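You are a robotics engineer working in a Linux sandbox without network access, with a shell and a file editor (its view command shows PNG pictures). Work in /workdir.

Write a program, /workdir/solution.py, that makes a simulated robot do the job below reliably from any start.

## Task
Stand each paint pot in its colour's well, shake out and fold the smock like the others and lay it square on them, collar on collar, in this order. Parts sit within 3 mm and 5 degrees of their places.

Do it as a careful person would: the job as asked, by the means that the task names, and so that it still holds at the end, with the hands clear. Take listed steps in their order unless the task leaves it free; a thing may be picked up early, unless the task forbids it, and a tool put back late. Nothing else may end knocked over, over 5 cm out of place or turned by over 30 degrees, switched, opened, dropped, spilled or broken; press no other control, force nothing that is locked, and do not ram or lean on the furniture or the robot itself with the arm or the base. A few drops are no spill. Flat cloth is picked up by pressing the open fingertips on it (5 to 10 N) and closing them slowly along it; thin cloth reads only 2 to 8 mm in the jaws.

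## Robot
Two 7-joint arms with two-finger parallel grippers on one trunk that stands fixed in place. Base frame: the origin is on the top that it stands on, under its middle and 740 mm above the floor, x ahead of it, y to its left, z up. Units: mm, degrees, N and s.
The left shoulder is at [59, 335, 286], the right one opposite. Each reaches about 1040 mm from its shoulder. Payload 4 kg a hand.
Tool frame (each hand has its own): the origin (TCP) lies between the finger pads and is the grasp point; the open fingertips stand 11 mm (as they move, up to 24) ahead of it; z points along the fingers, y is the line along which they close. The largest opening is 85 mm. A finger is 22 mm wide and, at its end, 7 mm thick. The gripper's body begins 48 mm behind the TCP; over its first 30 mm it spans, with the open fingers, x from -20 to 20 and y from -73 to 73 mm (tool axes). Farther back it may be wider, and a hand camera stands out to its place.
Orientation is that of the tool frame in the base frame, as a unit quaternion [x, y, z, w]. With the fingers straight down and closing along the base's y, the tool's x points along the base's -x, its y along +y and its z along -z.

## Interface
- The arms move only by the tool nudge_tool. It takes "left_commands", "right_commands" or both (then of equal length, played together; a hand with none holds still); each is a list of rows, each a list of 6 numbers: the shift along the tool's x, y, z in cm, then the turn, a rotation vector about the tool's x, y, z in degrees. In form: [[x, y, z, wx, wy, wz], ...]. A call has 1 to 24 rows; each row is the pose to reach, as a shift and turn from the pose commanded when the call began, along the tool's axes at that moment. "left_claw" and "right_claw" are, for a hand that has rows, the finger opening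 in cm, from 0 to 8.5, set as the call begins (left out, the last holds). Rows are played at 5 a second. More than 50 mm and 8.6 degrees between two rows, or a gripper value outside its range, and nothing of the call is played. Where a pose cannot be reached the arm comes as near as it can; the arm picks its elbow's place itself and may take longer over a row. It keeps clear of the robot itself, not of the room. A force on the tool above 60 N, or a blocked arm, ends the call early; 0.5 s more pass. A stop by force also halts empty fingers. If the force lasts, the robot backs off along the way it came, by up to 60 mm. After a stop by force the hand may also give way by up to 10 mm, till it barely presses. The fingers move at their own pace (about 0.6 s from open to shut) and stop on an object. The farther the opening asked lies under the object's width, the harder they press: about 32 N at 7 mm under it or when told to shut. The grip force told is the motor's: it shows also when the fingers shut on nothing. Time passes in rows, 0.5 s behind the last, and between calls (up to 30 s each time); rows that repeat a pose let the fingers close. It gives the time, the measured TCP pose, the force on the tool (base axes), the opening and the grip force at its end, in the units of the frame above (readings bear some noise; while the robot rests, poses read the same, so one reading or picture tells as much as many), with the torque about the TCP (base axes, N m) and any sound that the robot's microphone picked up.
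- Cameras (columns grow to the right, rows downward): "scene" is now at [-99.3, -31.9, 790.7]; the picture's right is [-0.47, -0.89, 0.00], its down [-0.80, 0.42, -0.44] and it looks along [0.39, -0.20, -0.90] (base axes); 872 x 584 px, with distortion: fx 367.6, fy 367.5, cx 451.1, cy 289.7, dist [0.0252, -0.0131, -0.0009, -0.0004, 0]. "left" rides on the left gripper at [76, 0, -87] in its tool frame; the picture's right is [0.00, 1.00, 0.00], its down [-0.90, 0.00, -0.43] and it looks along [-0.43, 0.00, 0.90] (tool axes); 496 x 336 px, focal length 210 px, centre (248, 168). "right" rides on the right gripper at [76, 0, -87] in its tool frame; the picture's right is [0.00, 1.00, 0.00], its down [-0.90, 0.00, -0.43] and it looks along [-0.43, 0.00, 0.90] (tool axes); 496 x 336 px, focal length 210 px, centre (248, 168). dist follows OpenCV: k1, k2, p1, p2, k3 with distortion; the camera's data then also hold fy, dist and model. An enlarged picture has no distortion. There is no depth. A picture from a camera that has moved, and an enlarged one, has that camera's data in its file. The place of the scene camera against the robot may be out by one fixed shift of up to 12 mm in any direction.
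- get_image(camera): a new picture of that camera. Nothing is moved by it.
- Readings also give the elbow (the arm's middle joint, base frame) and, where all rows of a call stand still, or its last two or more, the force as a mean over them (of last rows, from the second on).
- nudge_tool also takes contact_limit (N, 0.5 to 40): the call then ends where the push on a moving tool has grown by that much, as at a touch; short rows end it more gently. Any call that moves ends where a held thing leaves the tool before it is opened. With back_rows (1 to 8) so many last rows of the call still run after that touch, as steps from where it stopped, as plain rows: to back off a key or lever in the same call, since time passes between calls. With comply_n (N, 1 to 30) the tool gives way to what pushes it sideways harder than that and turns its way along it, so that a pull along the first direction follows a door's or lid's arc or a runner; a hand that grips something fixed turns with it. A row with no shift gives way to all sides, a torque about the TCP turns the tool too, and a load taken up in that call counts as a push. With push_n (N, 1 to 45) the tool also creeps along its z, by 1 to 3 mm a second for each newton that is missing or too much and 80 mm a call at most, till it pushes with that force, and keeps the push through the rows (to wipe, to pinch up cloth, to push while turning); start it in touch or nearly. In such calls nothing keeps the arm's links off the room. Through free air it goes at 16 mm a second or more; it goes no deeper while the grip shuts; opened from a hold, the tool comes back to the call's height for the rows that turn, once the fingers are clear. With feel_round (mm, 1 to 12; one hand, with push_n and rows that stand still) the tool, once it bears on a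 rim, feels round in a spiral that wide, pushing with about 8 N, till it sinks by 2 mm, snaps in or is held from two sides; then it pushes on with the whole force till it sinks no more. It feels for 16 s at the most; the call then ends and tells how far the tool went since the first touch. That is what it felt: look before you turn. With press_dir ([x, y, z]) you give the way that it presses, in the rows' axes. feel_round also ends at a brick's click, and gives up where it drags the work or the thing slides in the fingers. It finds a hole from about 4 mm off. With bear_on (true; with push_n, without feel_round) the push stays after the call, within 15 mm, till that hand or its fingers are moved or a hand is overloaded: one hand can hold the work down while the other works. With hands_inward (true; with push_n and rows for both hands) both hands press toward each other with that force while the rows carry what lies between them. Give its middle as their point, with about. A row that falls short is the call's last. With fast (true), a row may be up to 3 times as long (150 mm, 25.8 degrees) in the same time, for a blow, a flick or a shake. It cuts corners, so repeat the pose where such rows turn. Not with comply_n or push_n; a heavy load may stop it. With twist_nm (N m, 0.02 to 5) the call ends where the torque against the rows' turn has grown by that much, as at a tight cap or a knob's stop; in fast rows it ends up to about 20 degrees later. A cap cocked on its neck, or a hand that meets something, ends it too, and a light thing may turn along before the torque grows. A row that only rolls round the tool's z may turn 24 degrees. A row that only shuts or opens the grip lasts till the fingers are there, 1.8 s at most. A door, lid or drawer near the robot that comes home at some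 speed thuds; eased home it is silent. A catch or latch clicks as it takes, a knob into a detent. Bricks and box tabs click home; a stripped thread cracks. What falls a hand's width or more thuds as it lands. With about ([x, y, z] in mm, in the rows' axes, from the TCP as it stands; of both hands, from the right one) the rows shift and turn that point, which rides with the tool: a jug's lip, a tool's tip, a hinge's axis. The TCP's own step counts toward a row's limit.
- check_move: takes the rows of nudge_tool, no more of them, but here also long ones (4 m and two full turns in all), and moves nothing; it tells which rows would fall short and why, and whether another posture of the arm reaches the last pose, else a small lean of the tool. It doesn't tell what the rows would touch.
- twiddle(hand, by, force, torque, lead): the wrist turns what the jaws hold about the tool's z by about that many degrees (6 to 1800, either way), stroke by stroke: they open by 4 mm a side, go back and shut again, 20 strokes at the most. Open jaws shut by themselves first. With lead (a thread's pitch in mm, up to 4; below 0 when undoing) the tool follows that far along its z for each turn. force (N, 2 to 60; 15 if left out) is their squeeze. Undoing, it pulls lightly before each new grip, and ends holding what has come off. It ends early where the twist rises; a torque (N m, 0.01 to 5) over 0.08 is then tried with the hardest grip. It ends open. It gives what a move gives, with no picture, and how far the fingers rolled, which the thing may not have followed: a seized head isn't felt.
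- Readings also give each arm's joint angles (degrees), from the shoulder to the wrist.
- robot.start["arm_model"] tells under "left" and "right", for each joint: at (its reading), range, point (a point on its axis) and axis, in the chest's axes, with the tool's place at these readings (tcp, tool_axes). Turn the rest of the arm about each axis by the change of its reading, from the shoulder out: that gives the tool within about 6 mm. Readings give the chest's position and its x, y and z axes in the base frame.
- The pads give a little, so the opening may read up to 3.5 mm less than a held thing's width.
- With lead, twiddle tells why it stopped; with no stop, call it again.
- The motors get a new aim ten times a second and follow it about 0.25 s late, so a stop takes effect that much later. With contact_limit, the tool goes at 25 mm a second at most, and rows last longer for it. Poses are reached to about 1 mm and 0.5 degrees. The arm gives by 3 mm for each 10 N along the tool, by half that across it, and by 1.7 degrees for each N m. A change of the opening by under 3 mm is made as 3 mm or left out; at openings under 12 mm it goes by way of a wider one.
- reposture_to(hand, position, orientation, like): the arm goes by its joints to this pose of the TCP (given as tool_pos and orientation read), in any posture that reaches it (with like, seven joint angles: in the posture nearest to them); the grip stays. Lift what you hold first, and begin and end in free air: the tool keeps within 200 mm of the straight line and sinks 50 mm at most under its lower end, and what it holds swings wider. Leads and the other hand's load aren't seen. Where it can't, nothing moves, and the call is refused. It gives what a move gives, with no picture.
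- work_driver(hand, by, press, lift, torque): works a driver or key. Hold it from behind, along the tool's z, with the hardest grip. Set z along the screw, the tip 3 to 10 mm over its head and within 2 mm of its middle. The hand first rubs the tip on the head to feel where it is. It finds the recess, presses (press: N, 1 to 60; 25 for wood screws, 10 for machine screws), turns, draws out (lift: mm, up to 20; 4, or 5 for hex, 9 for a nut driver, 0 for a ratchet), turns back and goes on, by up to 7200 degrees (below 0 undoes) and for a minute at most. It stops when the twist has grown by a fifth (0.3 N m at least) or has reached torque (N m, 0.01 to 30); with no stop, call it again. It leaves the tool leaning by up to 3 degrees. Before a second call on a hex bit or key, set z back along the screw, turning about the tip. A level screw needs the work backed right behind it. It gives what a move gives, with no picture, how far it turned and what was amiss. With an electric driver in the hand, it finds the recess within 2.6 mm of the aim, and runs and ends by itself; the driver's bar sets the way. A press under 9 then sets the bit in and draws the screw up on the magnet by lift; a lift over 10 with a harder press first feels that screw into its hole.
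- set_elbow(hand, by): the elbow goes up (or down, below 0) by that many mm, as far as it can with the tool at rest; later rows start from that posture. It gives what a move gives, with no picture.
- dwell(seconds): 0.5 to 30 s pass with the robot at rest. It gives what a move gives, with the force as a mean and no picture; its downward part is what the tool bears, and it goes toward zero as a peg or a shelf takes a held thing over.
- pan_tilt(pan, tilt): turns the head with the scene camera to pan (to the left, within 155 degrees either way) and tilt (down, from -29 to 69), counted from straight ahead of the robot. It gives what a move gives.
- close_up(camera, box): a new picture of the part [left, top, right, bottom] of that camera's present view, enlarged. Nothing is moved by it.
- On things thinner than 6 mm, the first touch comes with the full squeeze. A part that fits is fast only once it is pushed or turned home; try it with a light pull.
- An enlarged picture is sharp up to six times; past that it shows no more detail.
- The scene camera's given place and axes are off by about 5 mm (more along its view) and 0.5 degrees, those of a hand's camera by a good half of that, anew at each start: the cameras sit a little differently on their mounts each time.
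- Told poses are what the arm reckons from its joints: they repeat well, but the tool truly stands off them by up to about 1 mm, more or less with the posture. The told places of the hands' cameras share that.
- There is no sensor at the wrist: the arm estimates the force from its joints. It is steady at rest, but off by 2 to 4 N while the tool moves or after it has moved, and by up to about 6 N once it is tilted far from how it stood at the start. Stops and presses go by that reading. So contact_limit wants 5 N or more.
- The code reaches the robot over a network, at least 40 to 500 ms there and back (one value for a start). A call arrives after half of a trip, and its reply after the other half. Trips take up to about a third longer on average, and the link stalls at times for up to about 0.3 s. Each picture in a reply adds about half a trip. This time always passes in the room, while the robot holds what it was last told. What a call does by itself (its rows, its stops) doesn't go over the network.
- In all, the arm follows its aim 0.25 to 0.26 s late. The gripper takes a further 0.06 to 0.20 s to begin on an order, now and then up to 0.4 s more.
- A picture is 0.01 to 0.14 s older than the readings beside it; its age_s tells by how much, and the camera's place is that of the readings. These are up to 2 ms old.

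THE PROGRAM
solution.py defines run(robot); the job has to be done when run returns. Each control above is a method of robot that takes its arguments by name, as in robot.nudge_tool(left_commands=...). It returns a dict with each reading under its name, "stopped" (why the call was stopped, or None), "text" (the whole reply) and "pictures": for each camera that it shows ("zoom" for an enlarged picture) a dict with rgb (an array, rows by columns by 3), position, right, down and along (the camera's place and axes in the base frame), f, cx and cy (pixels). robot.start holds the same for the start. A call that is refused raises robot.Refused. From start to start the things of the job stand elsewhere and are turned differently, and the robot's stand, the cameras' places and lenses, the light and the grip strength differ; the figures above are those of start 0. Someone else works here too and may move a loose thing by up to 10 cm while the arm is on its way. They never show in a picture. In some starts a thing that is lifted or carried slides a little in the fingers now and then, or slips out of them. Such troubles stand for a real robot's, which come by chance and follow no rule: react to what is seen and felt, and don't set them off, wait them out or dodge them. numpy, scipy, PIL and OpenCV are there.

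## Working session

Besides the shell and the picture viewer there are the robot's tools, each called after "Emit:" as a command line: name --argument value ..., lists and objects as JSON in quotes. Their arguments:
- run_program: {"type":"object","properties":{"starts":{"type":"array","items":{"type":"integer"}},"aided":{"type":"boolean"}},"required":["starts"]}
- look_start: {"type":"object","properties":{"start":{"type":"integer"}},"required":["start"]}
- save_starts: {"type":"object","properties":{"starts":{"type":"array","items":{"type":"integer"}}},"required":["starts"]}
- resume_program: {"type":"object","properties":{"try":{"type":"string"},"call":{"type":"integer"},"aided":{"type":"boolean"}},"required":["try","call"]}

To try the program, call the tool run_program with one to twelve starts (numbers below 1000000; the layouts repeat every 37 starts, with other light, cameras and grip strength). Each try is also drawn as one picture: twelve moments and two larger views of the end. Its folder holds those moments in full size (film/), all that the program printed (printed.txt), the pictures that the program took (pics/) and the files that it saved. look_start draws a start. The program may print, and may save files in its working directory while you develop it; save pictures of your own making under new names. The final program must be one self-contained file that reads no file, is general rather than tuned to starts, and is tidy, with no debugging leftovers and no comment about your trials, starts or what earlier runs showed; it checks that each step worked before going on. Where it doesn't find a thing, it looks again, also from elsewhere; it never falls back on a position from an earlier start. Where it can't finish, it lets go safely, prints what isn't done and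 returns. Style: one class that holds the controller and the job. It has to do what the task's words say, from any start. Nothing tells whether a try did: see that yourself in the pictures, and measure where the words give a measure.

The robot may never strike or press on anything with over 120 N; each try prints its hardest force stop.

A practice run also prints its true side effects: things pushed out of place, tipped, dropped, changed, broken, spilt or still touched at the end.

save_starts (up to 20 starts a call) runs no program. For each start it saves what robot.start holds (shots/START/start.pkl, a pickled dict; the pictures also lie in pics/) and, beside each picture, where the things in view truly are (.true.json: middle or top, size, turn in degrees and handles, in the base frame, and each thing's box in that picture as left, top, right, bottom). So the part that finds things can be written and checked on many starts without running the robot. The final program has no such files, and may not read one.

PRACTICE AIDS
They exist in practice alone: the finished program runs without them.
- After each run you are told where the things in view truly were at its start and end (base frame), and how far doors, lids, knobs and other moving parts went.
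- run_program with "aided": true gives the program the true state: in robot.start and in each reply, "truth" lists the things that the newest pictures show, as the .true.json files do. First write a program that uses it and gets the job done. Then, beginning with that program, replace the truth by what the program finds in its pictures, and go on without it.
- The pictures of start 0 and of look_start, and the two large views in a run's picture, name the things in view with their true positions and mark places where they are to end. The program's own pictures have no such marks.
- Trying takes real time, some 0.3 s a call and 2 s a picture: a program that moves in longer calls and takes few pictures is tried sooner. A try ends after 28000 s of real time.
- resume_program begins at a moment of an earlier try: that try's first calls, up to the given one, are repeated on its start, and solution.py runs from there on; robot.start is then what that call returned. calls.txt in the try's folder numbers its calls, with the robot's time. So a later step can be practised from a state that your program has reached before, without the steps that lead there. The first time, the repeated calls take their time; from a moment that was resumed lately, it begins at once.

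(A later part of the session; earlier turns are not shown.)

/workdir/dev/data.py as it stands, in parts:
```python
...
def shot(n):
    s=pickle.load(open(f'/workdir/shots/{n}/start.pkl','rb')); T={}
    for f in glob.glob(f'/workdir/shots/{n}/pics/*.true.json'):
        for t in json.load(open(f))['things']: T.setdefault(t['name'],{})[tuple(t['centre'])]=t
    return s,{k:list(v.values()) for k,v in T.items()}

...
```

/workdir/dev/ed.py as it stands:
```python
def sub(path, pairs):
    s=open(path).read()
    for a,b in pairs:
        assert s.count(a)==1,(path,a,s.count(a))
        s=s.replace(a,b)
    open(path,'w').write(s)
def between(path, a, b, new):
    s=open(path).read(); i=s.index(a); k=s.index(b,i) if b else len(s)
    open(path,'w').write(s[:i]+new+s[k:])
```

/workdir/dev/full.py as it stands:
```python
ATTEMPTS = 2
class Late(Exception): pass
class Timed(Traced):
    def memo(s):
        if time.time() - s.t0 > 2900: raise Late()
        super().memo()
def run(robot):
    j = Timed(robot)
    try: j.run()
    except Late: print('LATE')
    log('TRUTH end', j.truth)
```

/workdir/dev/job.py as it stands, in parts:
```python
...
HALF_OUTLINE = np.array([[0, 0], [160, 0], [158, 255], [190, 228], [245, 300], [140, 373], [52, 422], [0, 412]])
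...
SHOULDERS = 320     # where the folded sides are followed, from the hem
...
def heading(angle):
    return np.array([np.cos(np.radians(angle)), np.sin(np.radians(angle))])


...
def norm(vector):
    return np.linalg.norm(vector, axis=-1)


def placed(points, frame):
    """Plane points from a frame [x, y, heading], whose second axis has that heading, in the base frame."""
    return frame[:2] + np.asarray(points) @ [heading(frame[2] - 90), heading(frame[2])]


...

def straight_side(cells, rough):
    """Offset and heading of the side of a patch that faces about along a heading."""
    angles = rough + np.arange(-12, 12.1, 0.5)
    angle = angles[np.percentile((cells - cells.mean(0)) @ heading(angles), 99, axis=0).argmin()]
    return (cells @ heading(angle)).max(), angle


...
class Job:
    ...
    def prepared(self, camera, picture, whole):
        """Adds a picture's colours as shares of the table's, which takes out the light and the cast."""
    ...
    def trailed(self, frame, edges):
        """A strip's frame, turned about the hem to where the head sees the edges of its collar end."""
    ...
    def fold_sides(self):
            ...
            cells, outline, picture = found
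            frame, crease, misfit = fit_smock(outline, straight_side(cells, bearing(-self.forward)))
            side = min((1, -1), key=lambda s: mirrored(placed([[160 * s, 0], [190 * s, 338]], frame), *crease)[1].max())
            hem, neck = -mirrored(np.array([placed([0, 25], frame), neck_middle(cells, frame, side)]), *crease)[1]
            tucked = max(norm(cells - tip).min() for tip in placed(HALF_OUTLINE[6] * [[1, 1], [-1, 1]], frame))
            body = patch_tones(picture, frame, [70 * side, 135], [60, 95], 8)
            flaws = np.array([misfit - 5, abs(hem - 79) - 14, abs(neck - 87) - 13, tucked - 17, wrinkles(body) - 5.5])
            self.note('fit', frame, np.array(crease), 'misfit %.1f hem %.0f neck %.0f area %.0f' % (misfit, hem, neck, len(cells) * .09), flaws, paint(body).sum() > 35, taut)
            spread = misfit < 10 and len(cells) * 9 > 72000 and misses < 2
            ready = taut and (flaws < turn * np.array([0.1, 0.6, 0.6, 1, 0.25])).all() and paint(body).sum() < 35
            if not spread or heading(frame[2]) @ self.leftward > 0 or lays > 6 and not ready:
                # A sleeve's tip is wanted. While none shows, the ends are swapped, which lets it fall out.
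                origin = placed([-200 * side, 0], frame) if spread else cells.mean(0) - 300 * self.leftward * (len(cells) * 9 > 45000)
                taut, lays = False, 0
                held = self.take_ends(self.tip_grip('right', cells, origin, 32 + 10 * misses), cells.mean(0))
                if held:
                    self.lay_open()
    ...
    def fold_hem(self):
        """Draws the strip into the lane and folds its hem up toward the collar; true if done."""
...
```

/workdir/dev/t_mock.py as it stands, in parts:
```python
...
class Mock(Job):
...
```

```bash
cd /workdir && python - <<'E'
import sys; sys.path.insert(0,'dev')
from ed import *
sub('src/d_cloth.py',[
("spread = misfit < 10 and len(cells) * 9 > 72000 and misses < 2","spread = sleeve_misfit(outline, frame, side) < 20 and len(cells) * 9 > 70000 and misses < 2"),
])
sub('src/a_head.py',[("def straight_side(",'''def sleeve_misfit(outline, frame, side):
    """How far one sleeve of a smock that is fitted to an outline lies from that outline."""
    sleeve = placed(np.linspace(HALF_OUTLINE[3:5], HALF_OUTLINE[4:6], 6).reshape(-1, 2) * [side, 1], frame)
    return norm(sleeve[:, None] - outline).min(1).mean()


def straight_side(''')])
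E
python dev/build.py dev/full.py && python dev/lint.py dev/job.py
cd dev && python - <<'E'
# offline check of trailed() on a start picture: just that it runs
import sys; sys.argv=['x','']
exec(open('t_mock.py').read().split("V=len")[0]); V=True
j=Mock(1); j.table_colour={}; j.scene_shift=np.zeros(3)
pic=j.prepared('scene',shot(1)[0]['pictures']['scene'],True)
j.look=lambda c:pic; j.enlarge=lambda *a:pic
np.set_printoptions(precision=2)
for dx in (0,10,-20):
    f=np.r_[j.pile[:2]+[0,dx]-SHOULDERS*heading(j.pile[2]),j.pile[2]]
    print(j.trailed(f,np.array([95,95]))-f)
j.fold_hem()
E
```

```text
unused globals {'Job'}
missing attrs set()
unused methods {'__init__', 'run'}
long lines [464, 465, 915, 1176, 1195, 1271, 1457, 1462, 1497, 1560, 1608]
    trail -9 0.065
[0.   0.   1.61]
    trail -19 0.066
[0.  0.  3.4]
    trail 11 0.064
[ 0.    0.   -1.97]
    n 4 gap 564 r [ 435.01 -326.    442.8     0.      5.      0.  ] roll -1..0 slack 39
    pinch {'left': array([ 531.38, -123.  ,   10.  ,    0.  ,   -8.  ,   -0.  ]), 'right': array([ 390.61, -123.  ,   10.  ,    0.  ,   24.  ,    0.  ])}
    n 17 gap 58 l [ 531.38 -123.     32.      0.     -8.      0.  ] roll 0..41 slack 6 r [ 390.61 -123.     32.      0.     24.      0.  ] roll -47..-1 slack 21
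    n 3 gap 62 l [ 531.38 -123.     10.      0.     -8.      0.  ] roll 41..41 slack 13 r [ 390.61 -123.     10.      0.     24.      0.  ] roll -47..-47 slack 18
    n 15 gap 40 l [531.38 304.52  35.    -0.   -11.66  -1.35] roll 2..40 slack 27 r [390.61 304.52  35.     0.25  10.53   5.11] roll -66..-50 slack 35
    n 6 gap 40 l [531.38 228.92 120.5   -0.    -9.86  -2.47] roll 3..9 slack 128 r [390.61 228.92 120.5   -0.    12.51   3.6 ] roll -66..-64 slack 48
    trail 21 0.008
    n 19 gap 42 l [531.38 -73.48  26.     0.18  -6.88  12.47] roll 12..43 slack 4 r [390.61 -73.48  26.     4.49  11.73  44.51] roll -64..-1 slack 1
    n 6 gap 42 l [ 531.38 -113.48  136.      0.44   -1.59    5.66] roll 44..45 slack 4 r [ 390.61 -113.48  136.      4.75   12.43   45.32] roll 3..9 slack 3
```

Emit:
run_program --starts '[96,107,108,92,105,82,80,102,83,109,94,75]' --aided true

```text
start 96: the program ran to its end; ended at 1062 s after 511 calls; force stops 0; side effects: none; picture: runs/046_start96/film.png
truly, at the start (base frame, mm): paint pot middle [351.0, 61.0, 18.0], turned -6.0 degrees; paint pot middle [464.0, -116.0, 18.0], turned -86.0 degrees; paint pot middle [347.0, -156.0, 32.0], turned -144.0 degrees; paint pot middle [465.0, -24.0, 19.0], turned 98.0 degrees; paint pot middle [280.0, -98.0, 32.0], turned -90.0 degrees; yellow painting smock middle [-34.0, -864.0, 32.0], its own corners (two of the hem, then the upper outer ends) [[-1.0, -936.0, 1.0], [-35.0, -871.0, 1.0], [41.0, -782.0, 1.0], [-86.0, -942.0, 1.0]], the middle of its top edge [-43.0, -778.0, 5.0], 20% lying open; folded smock middle [300.0, -748.0, 40.0], turned 84.0 degrees; pots board middle [270.0, -85.0, 5.0], turned 90.0 degrees; folded smock middle [290.0, -745.0, 19.0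], turned 81.0 degrees; smock board middle [295.0, -752.0, 5.0], turned 83.0 degrees
truly, at the end (base frame, mm): paint pot middle [70.0, -159.0, 40.0], turned -78.0 degrees; paint pot middle [67.0, -101.0, 40.0], turned -75.0 degrees; paint pot middle [64.0, -43.0, 40.0], turned -125.0 degrees; paint pot middle [130.0, -157.0, 40.0], turned 77.0 degrees; paint pot middle [124.0, -40.0, 40.0], turned -72.0 degrees; yellow painting smock middle [218.0, -441.0, 8.0], its own corners (two of the hem, then the upper outer ends) [[236.0, -404.0, 2.0], [137.0, -215.0, 18.0], [431.0, -337.0, 11.0], [134.0, -622.0, 9.0]], the middle of its top edge [331.0, -572.0, 2.0], 67% lying open
LATE

start 107: the program ran to its end; ended at 851 s after 416 calls; force stops 0; side effects: none; picture: runs/046_start107/film.png
truly, at the start (base frame, mm): paint pot middle [243.0, 137.0, 23.0], turned -120.0 degrees; paint pot middle [410.0, -101.0, 32.0], turned 98.0 degrees; paint pot middle [415.0, -156.0, 32.0], turned -95.0 degrees; paint pot middle [418.0, 60.0, 19.0], turned 179.0 degrees; paint pot middle [315.0, -85.0, 32.0], turned 150.0 degrees; yellow painting smock middle [-14.0, -861.0, 32.0], its own corners (two of the hem, then the upper outer ends) [[0.0, -939.0, 1.0], [-17.0, -868.0, 1.0], [79.0, -801.0, 1.0], [-84.0, -924.0, 1.0]], the middle of its top edge [-1.0, -776.0, 5.0], 20% lying open; pots board middle [270.0, -85.0, 5.0], turned 90.0 degrees; folded smock middle [304.0, -836.0, 40.0], turned 79.0 degrees
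truly, at the end (base frame, mm): paint pot middle [158.0, -143.0, 40.0], turned -136.0 degrees; paint pot middle [159.0, -85.0, 40.0], turned 112.0 degrees; paint pot middle [160.0, -28.0, 40.0], turned -81.0 degrees; paint pot middle [217.0, -144.0, 40.0], turned -135.0 degrees; paint pot middle [220.0, -28.0, 40.0], turned 162.0 degrees; yellow painting smock middle [318.0, -834.0, 64.0], its own corners (two of the hem, then the upper outer ends) [[203.0, -885.0, 57.0], [245.0, -769.0, 61.0], [262.0, -765.0, 71.0], [258.0, -825.0, 57.0]], the middle of its top edge [205.0, -823.0, 52.0], 30% lying open
Done.

start 108: the program ran to its end; ended at 878 s after 405 calls; force stops 0; side effects: none; picture: runs/046_start108/film.png
truly, at the start (base frame, mm): paint pot middle [382.0, 56.0, 23.0], turned 16.0 degrees; paint pot middle [515.0, -179.0, 32.0], turned 119.0 degrees; paint pot middle [415.0, -153.0, 32.0], turned 100.0 degrees; paint pot middle [492.0, -20.0, 32.0], turned -150.0 degrees; paint pot middle [440.0, -94.0, 32.0], turned 95.0 degrees; yellow painting smock middle [91.0, -886.0, 32.0], its own corners (two of the hem, then the upper outer ends) [[103.0, -964.0, 1.0], [88.0, -893.0, 1.0], [186.0, -828.0, 1.0], [19.0, -947.0, 1.0]], the middle of its top edge [107.0, -801.0, 5.0], 21% lying open; pots board middle [370.0, -85.0, 5.0], turned 90.0 degrees; beech pot holder middle [288.0, -85.0, 18.0], turned 90.0 degrees; folded smock middle [400.0, -798.0, 40.0], turned 76.0 degrees
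truly, at the end (base frame, mm): paint pot middle [260.0, -142.0, 40.0], turned 16.0 degrees; paint pot middle [259.0, -84.0, 40.0], turned 150.0 degrees; paint pot middle [259.0, -27.0, 40.0], turned 130.0 degrees; paint pot middle [319.0, -143.0, 40.0], turned -155.0 degrees; paint pot middle [318.0, -27.0, 40.0], turned 110.0 degrees; yellow painting smock middle [282.0, -465.0, 7.0], its own corners (two of the hem, then the upper outer ends) [[329.0, -511.0, 5.0], [208.0, -646.0, 26.0], [478.0, -592.0, 2.0], [204.0, -205.0, 14.0]], the middle of its top edge [404.0, -351.0, 2.0], 65% lying open
LATE

start 92: the program ran to its end; ended at 1066 s after 457 calls; force stops 0; side effects: none; picture: runs/046_start92/film.png
truly, at the start (base frame, mm): paint pot middle [444.0, 63.0, 18.0], turned 6.0 degrees; paint pot middle [509.0, -183.0, 32.0], turned 104.0 degrees; paint pot middle [401.0, -170.0, 32.0], turned -110.0 degrees; paint pot middle [501.0, -55.0, 32.0], turned -117.0 degrees; paint pot middle [389.0, -80.0, 32.0], turned 177.0 degrees; yellow painting smock middle [103.0, -833.0, 32.0], its own corners (two of the hem, then the upper outer ends) [[125.0, -909.0, 1.0], [101.0, -841.0, 1.0], [189.0, -764.0, 1.0], [40.0, -903.0, 1.0]], the middle of its top edge [107.0, -747.0, 5.0], 20% lying open; pots board middle [370.0, -85.0, 5.0], turned 90.0 degrees; beech pot holder middle [288.0, -85.0, 18.0], turned 90.0 degrees; folded smock middle [394.0, -787.0, 40.0], turned 93.0 degrees
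truly, at the end (base frame, mm): paint pot middle [260.0, -140.0, 40.0], turned 179.0 degrees; paint pot middle [257.0, -83.0, 40.0], turned 136.0 degrees; paint pot middle [255.0, -23.0, 40.0], turned -93.0 degrees; paint pot middle [320.0, -137.0, 40.0], turned -115.0 degrees; paint pot middle [315.0, -22.0, 40.0], turned -165.0 degrees; yellow painting smock middle [282.0, -432.0, 12.0], its own corners (two of the hem, then the upper outer ends) [[345.0, -617.0, 2.0], [351.0, -592.0, 6.0], [267.0, -270.0, 10.0], [414.0, -404.0, 4.0]], the middle of its top edge [215.0, -257.0, 2.0], 52% lying open
LATE

start 105: the program ran to its end; ended at 913 s after 398 calls; force stops 0; side effects: none; picture: runs/046_start105/film.png
truly, at the start (base frame, mm): paint pot middle [415.0, -17.0, 32.0], turned 50.0 degrees; paint pot middle [492.0, -115.0, 32.0], turned -110.0 degrees; paint pot middle [524.0, -231.0, 19.0], turned 5.0 degrees; paint pot middle [482.0, -9.0, 32.0], turned 178.0 degrees; paint pot middle [391.0, -96.0, 32.0], turned -5.0 degrees; yellow painting smock middle [88.0, -866.0, 32.0], its own corners (two of the hem, then the upper outer ends) [[76.0, -944.0, 1.0], [83.0, -872.0, 1.0], [195.0, -838.0, 1.0], [2.0, -904.0, 1.0]], the middle of its top edge [127.0, -789.0, 5.0], 21% lying open; folded smock middle [401.0, -807.0, 40.0], turned 91.0 degrees; folded smock middle [391.0, -811.0, 19.0], turned 89.0 degrees; smock board middle [396.0, -811.0, 5.0], turned 90.0 degrees; pots board middle [370.0, -85.0, 5.0], turned 90.0 degrees; beech pot holder middle [288.0, -85.0, 18.0], turned 90.0 degrees
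truly, at the end (base frame, mm): paint pot middle [258.0, -142.0, 40.0], turned 50.0 degrees; paint pot middle [257.0, -84.0, 40.0], turned -95.0 degrees; paint pot middle [258.0, -26.0, 40.0], turned 72.0 degrees; paint pot middle [317.0, -142.0, 40.0], turned 178.0 degrees; paint pot middle [318.0, -26.0, 40.0], turned 9.0 degrees; yellow painting smock middle [330.0, -434.0, 7.0], its own corners (two of the hem, then the upper outer ends) [[418.0, -204.0, 2.0], [295.0, -233.0, 10.0], [351.0, -547.0, 11.0], [540.0, -524.0, 8.0]], the middle of its top edge [302.0, -633.0, 2.0], 69% lying open
LATE

start 82: the program ran to its end; ended at 885 s after 417 calls; force stops 0; side effects: none; picture: runs/046_start82/film.png
truly, at the start (base frame, mm): paint pot middle [283.0, 74.0, 23.0], turned -9.0 degrees; paint pot middle [462.0, -117.0, 19.0], turned -96.0 degrees; paint pot middle [315.0, -153.0, 32.0], turned 100.0 degrees; paint pot middle [380.0, -20.0, 32.0], turned 83.0 degrees; paint pot middle [292.0, -63.0, 32.0], turned -82.0 degrees; yellow painting smock middle [-12.0, -840.0, 32.0], its own corners (two of the hem, then the upper outer ends) [[0.0, -918.0, 1.0], [-15.0, -847.0, 1.0], [83.0, -782.0, 1.0], [-83.0, -901.0, 1.0]], the middle of its top edge [3.0, -755.0, 5.0], 21% lying open; pots board middle [270.0, -85.0, 5.0], turned 90.0 degrees
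truly, at the end (base frame, mm): paint pot middle [154.0, -142.0, 40.0], turned -9.0 degrees; paint pot middle [157.0, -85.0, 40.0], turned -78.0 degrees; paint pot middle [158.0, -27.0, 40.0], turned 114.0 degrees; paint pot middle [215.0, -145.0, 40.0], turned 82.0 degrees; paint pot middle [218.0, -30.0, 40.0], turned -69.0 degrees; yellow painting smock middle [270.0, -443.0, 6.0], its own corners (two of the hem, then the upper outer ends) [[390.0, -232.0, 3.0], [193.0, -217.0, 5.0], [266.0, -552.0, 6.0], [473.0, -544.0, 2.0]], the middle of its top edge [223.0, -630.0, 2.0], 71% lying open
LATE

start 80: the program ran to its end; ended at 911 s after 467 calls; force stops 0; side effects: none; picture: runs/046_start80/film.png
truly, at the start (base frame, mm): paint pot middle [179.0, 313.0, 23.0], turned -180.0 degrees; paint pot middle [396.0, 139.0, 32.0], turned 2.0 degrees; paint pot middle [352.0, 200.0, 32.0], turned 94.0 degrees; paint pot middle [299.0, 268.0, 32.0], turned 94.0 degrees; paint pot middle [265.0, 187.0, 32.0], turned 29.0 degrees; yellow painting smock middle [608.0, -610.0, 32.0], its own corners (two of the hem, then the upper outer ends) [[650.0, -676.0, 2.0], [608.0, -617.0, 1.0], [670.0, -518.0, 1.0], [567.0, -695.0, 1.0]], the middle of its top edge [587.0, -526.0, 5.0], 20% lying open; pots board middle [251.0, 130.0, 5.0], turned 135.0 degrees; beech pot holder middle [193.0, 72.0, 18.0], turned 135.0 degrees
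truly, at the end (base frame, mm): paint pot middle [220.0, 3.0, 40.0], turned -93.0 degrees; paint pot middle [185.0, 48.0, 40.0], turned 27.0 degrees; paint pot middle [148.0, 94.0, 40.0], turned 103.0 degrees; paint pot middle [268.0, 40.0, 40.0], turned 72.0 degrees; paint pot middle [195.0, 130.0, 40.0], turned 24.0 degrees; yellow painting smock middle [765.0, -318.0, 64.0], its own corners (two of the hem, then the upper outer ends) [[699.0, -423.0, 61.0], [677.0, -347.0, 70.0], [682.0, -284.0, 66.0], [727.0, -303.0, 74.0]], the middle of its top edge [669.0, -373.0, 61.0], 27% lying open; folded smock middle [750.0, -327.0, 40.0], turned 123.0 degrees; folded smock middle [742.0, -332.0, 19.0], turned 121.0 degrees
Done.

start 102: the program ran to its end; ended at 730 s after 351 calls; force stops 0; side effects: none; picture: runs/046_start102/film.png
truly, at the start (base frame, mm): paint pot middle [209.0, 293.0, 18.0], turned -138.0 degrees; paint pot middle [383.0, 171.0, 32.0], turned 94.0 degrees; paint pot middle [331.0, 115.0, 32.0], turned 145.0 degrees; paint pot middle [290.0, 290.0, 32.0], turned 48.0 degrees; paint pot middle [283.0, 163.0, 32.0], turned -165.0 degrees; yellow painting smock middle [584.0, -630.0, 32.0], its own corners (two of the hem, then the upper outer ends) [[617.0, -703.0, 2.0], [583.0, -638.0, 1.0], [658.0, -549.0, 1.0], [532.0, -709.0, 1.0]], the middle of its top edge [575.0, -544.0, 5.0], 21% lying open; pots board middle [251.0, 131.0, 5.0], turned 135.0 degrees; beech pot holder middle [193.0, 73.0, 18.0], turned 135.0 degrees
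truly, at the end (base frame, mm): paint pot middle [217.0, 11.0, 40.0], turned 109.0 degrees; paint pot middle [178.0, 54.0, 40.0], turned 122.0 degrees; paint pot middle [138.0, 96.0, 40.0], turned 158.0 degrees; paint pot middle [261.0, 52.0, 40.0], turned 32.0 degrees; paint pot middle [182.0, 137.0, 40.0], turned -153.0 degrees; yellow painting smock middle [766.0, -341.0, 63.0], its own corners (two of the hem, then the upper outer ends) [[753.0, -473.0, 54.0], [681.0, -369.0, 63.0], [690.0, -327.0, 72.0], [720.0, -351.0, 82.0]], the middle of its top edge [693.0, -427.0, 52.0], 29% lying open; folded smock middle [752.0, -346.0, 40.0], turned 139.0 degrees; folded smock middle [748.0, -360.0, 19.0], turned 136.0 degrees
Done.

start 83: the program ran to its end; ended at 991 s after 420 calls; force stops 0; side effects: none; picture: runs/046_start83/film.png
truly, at the start (base frame, mm): paint pot middle [361.0, 399.0, 23.0], turned -162.0 degrees; paint pot middle [510.0, 145.0, 32.0], turned -131.0 degrees; paint pot middle [423.0, 132.0, 32.0], turned 175.0 degrees; paint pot middle [480.0, 311.0, 32.0], turned 124.0 degrees; paint pot middle [415.0, 215.0, 32.0], turned 150.0 degrees; yellow painting smock middle [84.0, -521.0, 32.0], its own corners (two of the hem, then the upper outer ends) [[113.0, -595.0, 1.0], [83.0, -529.0, 1.0], [163.0, -444.0, 1.0], [28.0, -597.0, 1.0]], the middle of its top edge [80.0, -435.0, 5.0], 21% lying open; beech pot holder middle [288.0, 215.0, 18.0], turned 90.0 degrees; pots board middle [370.0, 215.0, 5.0], turned 90.0 degrees
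truly, at the end (base frame, mm): paint pot middle [262.0, 153.0, 40.0], turned 140.0 degrees; paint pot middle [264.0, 212.0, 40.0], turned -163.0 degrees; paint pot middle [266.0, 270.0, 40.0], turned 175.0 degrees; paint pot middle [322.0, 151.0, 40.0], turned 92.0 degrees; paint pot middle [327.0, 268.0, 40.0], turned 131.0 degrees; yellow painting smock middle [224.0, -133.0, 13.0], its own corners (two of the hem, then the upper outer ends) [[321.0, -225.0, 8.0], [220.0, -393.0, 5.0], [323.0, -99.0, 3.0], [232.0, 97.0, 25.0]], the middle of its top edge [239.0, 12.0, 2.0], 35% lying open
LATE

start 109: the program ran to its end; ended at 591 s after 336 calls; force stops 0; side effects: none; picture: runs/046_start109/film.png
truly, at the start (base frame, mm): paint pot middle [310.0, 201.0, 23.0], turned -158.0 degrees; paint pot middle [416.0, -23.0, 32.0], turned 130.0 degrees; paint pot middle [406.0, 119.0, 32.0], turned -18.0 degrees; paint pot middle [406.0, 53.0, 32.0], turned -53.0 degrees; paint pot middle [289.0, 113.0, 32.0], turned 0.0 degrees; yellow painting smock middle [-57.0, -710.0, 32.0], its own corners (two of the hem, then the upper outer ends) [[-73.0, -787.0, 1.0], [-63.0, -715.0, 1.0], [51.0, -687.0, 1.0], [-146.0, -743.0, 1.0]], the middle of its top edge [-14.0, -635.0, 5.0], 20% lying open; folded smock middle [282.0, -634.0, 40.0], turned 90.0 degrees; pots board middle [270.0, 65.0, 5.0], turned 90.0 degrees; folded smock middle [272.0, -637.0, 19.0], turned 88.0 degrees; smock board middle [277.0, -638.0, 5.0], turned 89.0 degrees
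truly, at the end (base frame, mm): paint pot middle [158.0, 6.0, 40.0], turned -170.0 degrees; paint pot middle [157.0, 66.0, 40.0], turned 160.0 degrees; paint pot middle [156.0, 124.0, 40.0], turned -36.0 degrees; paint pot middle [217.0, 8.0, 40.0], turned -38.0 degrees; paint pot middle [217.0, 124.0, 40.0], turned 15.0 degrees; yellow painting smock middle [288.0, -634.0, 66.0], its own corners (two of the hem, then the upper outer ends) [[181.0, -702.0, 50.0], [232.0, -600.0, 62.0], [218.0, -572.0, 52.0], [263.0, -606.0, 80.0]], the middle of its top edge [172.0, -646.0, 52.0], 28% lying open
Done.

start 94: the program ran to its end; ended at 958 s after 435 calls; force stops 0; side effects: none; picture: runs/046_start94/film.png
truly, at the start (base frame, mm): paint pot middle [339.0, 244.0, 32.0], turned -33.0 degrees; paint pot middle [461.0, 121.0, 18.0], turned -94.0 degrees; paint pot middle [315.0, 97.0, 32.0], turned 100.0 degrees; paint pot middle [407.0, 241.0, 32.0], turned -88.0 degrees; paint pot middle [315.0, 165.0, 32.0], turned 150.0 degrees; yellow painting smock middle [-49.0, -615.0, 32.0], its own corners (two of the hem, then the upper outer ends) [[-58.0, -694.0, 1.0], [-54.0, -621.0, 1.0], [57.0, -584.0, 1.0], [-134.0, -656.0, 1.0]], the middle of its top edge [-12.0, -537.0, 5.0], 20% lying open; pots board middle [270.0, 165.0, 5.0], turned 90.0 degrees; beech pot holder middle [188.0, 165.0, 18.0], turned 90.0 degrees; folded smock middle [299.0, -530.0, 40.0], turned 88.0 degrees
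truly, at the end (base frame, mm): paint pot middle [157.0, 108.0, 40.0], turned -18.0 degrees; paint pot middle [158.0, 166.0, 40.0], turned -127.0 degrees; paint pot middle [159.0, 222.0, 40.0], turned 10.0 degrees; paint pot middle [218.0, 108.0, 40.0], turned -103.0 degrees; paint pot middle [217.0, 223.0, 40.0], turned 150.0 degrees; yellow painting smock middle [161.0, -160.0, 14.0], its own corners (two of the hem, then the upper outer ends) [[142.0, 68.0, 12.0], [327.0, -154.0, 3.0], [148.0, -427.0, 9.0], [161.0, 47.0, 9.0]], the middle of its top edge [208.0, -202.0, 6.0], 38% lying open
LATE

start 75: the program ran to its end; ended at 815 s after 405 calls; force stops 0; side effects: none; picture: runs/046_start75/film.png
truly, at the start (base frame, mm): paint pot middle [446.0, 179.0, 23.0], turned -34.0 degrees; paint pot middle [496.0, -13.0, 32.0], turned -17.0 degrees; paint pot middle [415.0, -53.0, 32.0], turned 100.0 degrees; paint pot middle [506.0, 94.0, 32.0], turned -109.0 degrees; paint pot middle [385.0, 17.0, 32.0], turned -74.0 degrees; yellow painting smock middle [110.0, -748.0, 32.0], its own corners (two of the hem, then the upper outer ends) [[105.0, -827.0, 1.0], [105.0, -754.0, 1.0], [214.0, -711.0, 1.0], [27.0, -793.0, 1.0]], the middle of its top edge [142.0, -668.0, 5.0], 21% lying open; pots board middle [370.0, 15.0, 5.0], turned 90.0 degrees; beech pot holder middle [288.0, 15.0, 18.0], turned 90.0 degrees; folded smock middle [384.0, -702.0, 40.0], turned 95.0 degrees
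truly, at the end (base frame, mm): paint pot middle [253.0, -41.0, 40.0], turned -34.0 degrees; paint pot middle [254.0, 16.0, 40.0], turned 12.0 degrees; paint pot middle [255.0, 74.0, 40.0], turned 100.0 degrees; paint pot middle [313.0, -43.0, 40.0], turned -109.0 degrees; paint pot middle [314.0, 73.0, 40.0], turned -58.0 degrees; yellow painting smock middle [393.0, -696.0, 65.0], its own corners (two of the hem, then the upper outer ends) [[297.0, -746.0, 66.0], [336.0, -649.0, 55.0], [333.0, -621.0, 60.0], [325.0, -690.0, 76.0]], the middle of its top edge [281.0, -702.0, 52.0], 29% lying open; folded smock middle [383.0, -700.0, 40.0], turned 95.0 degrees
Done.
```

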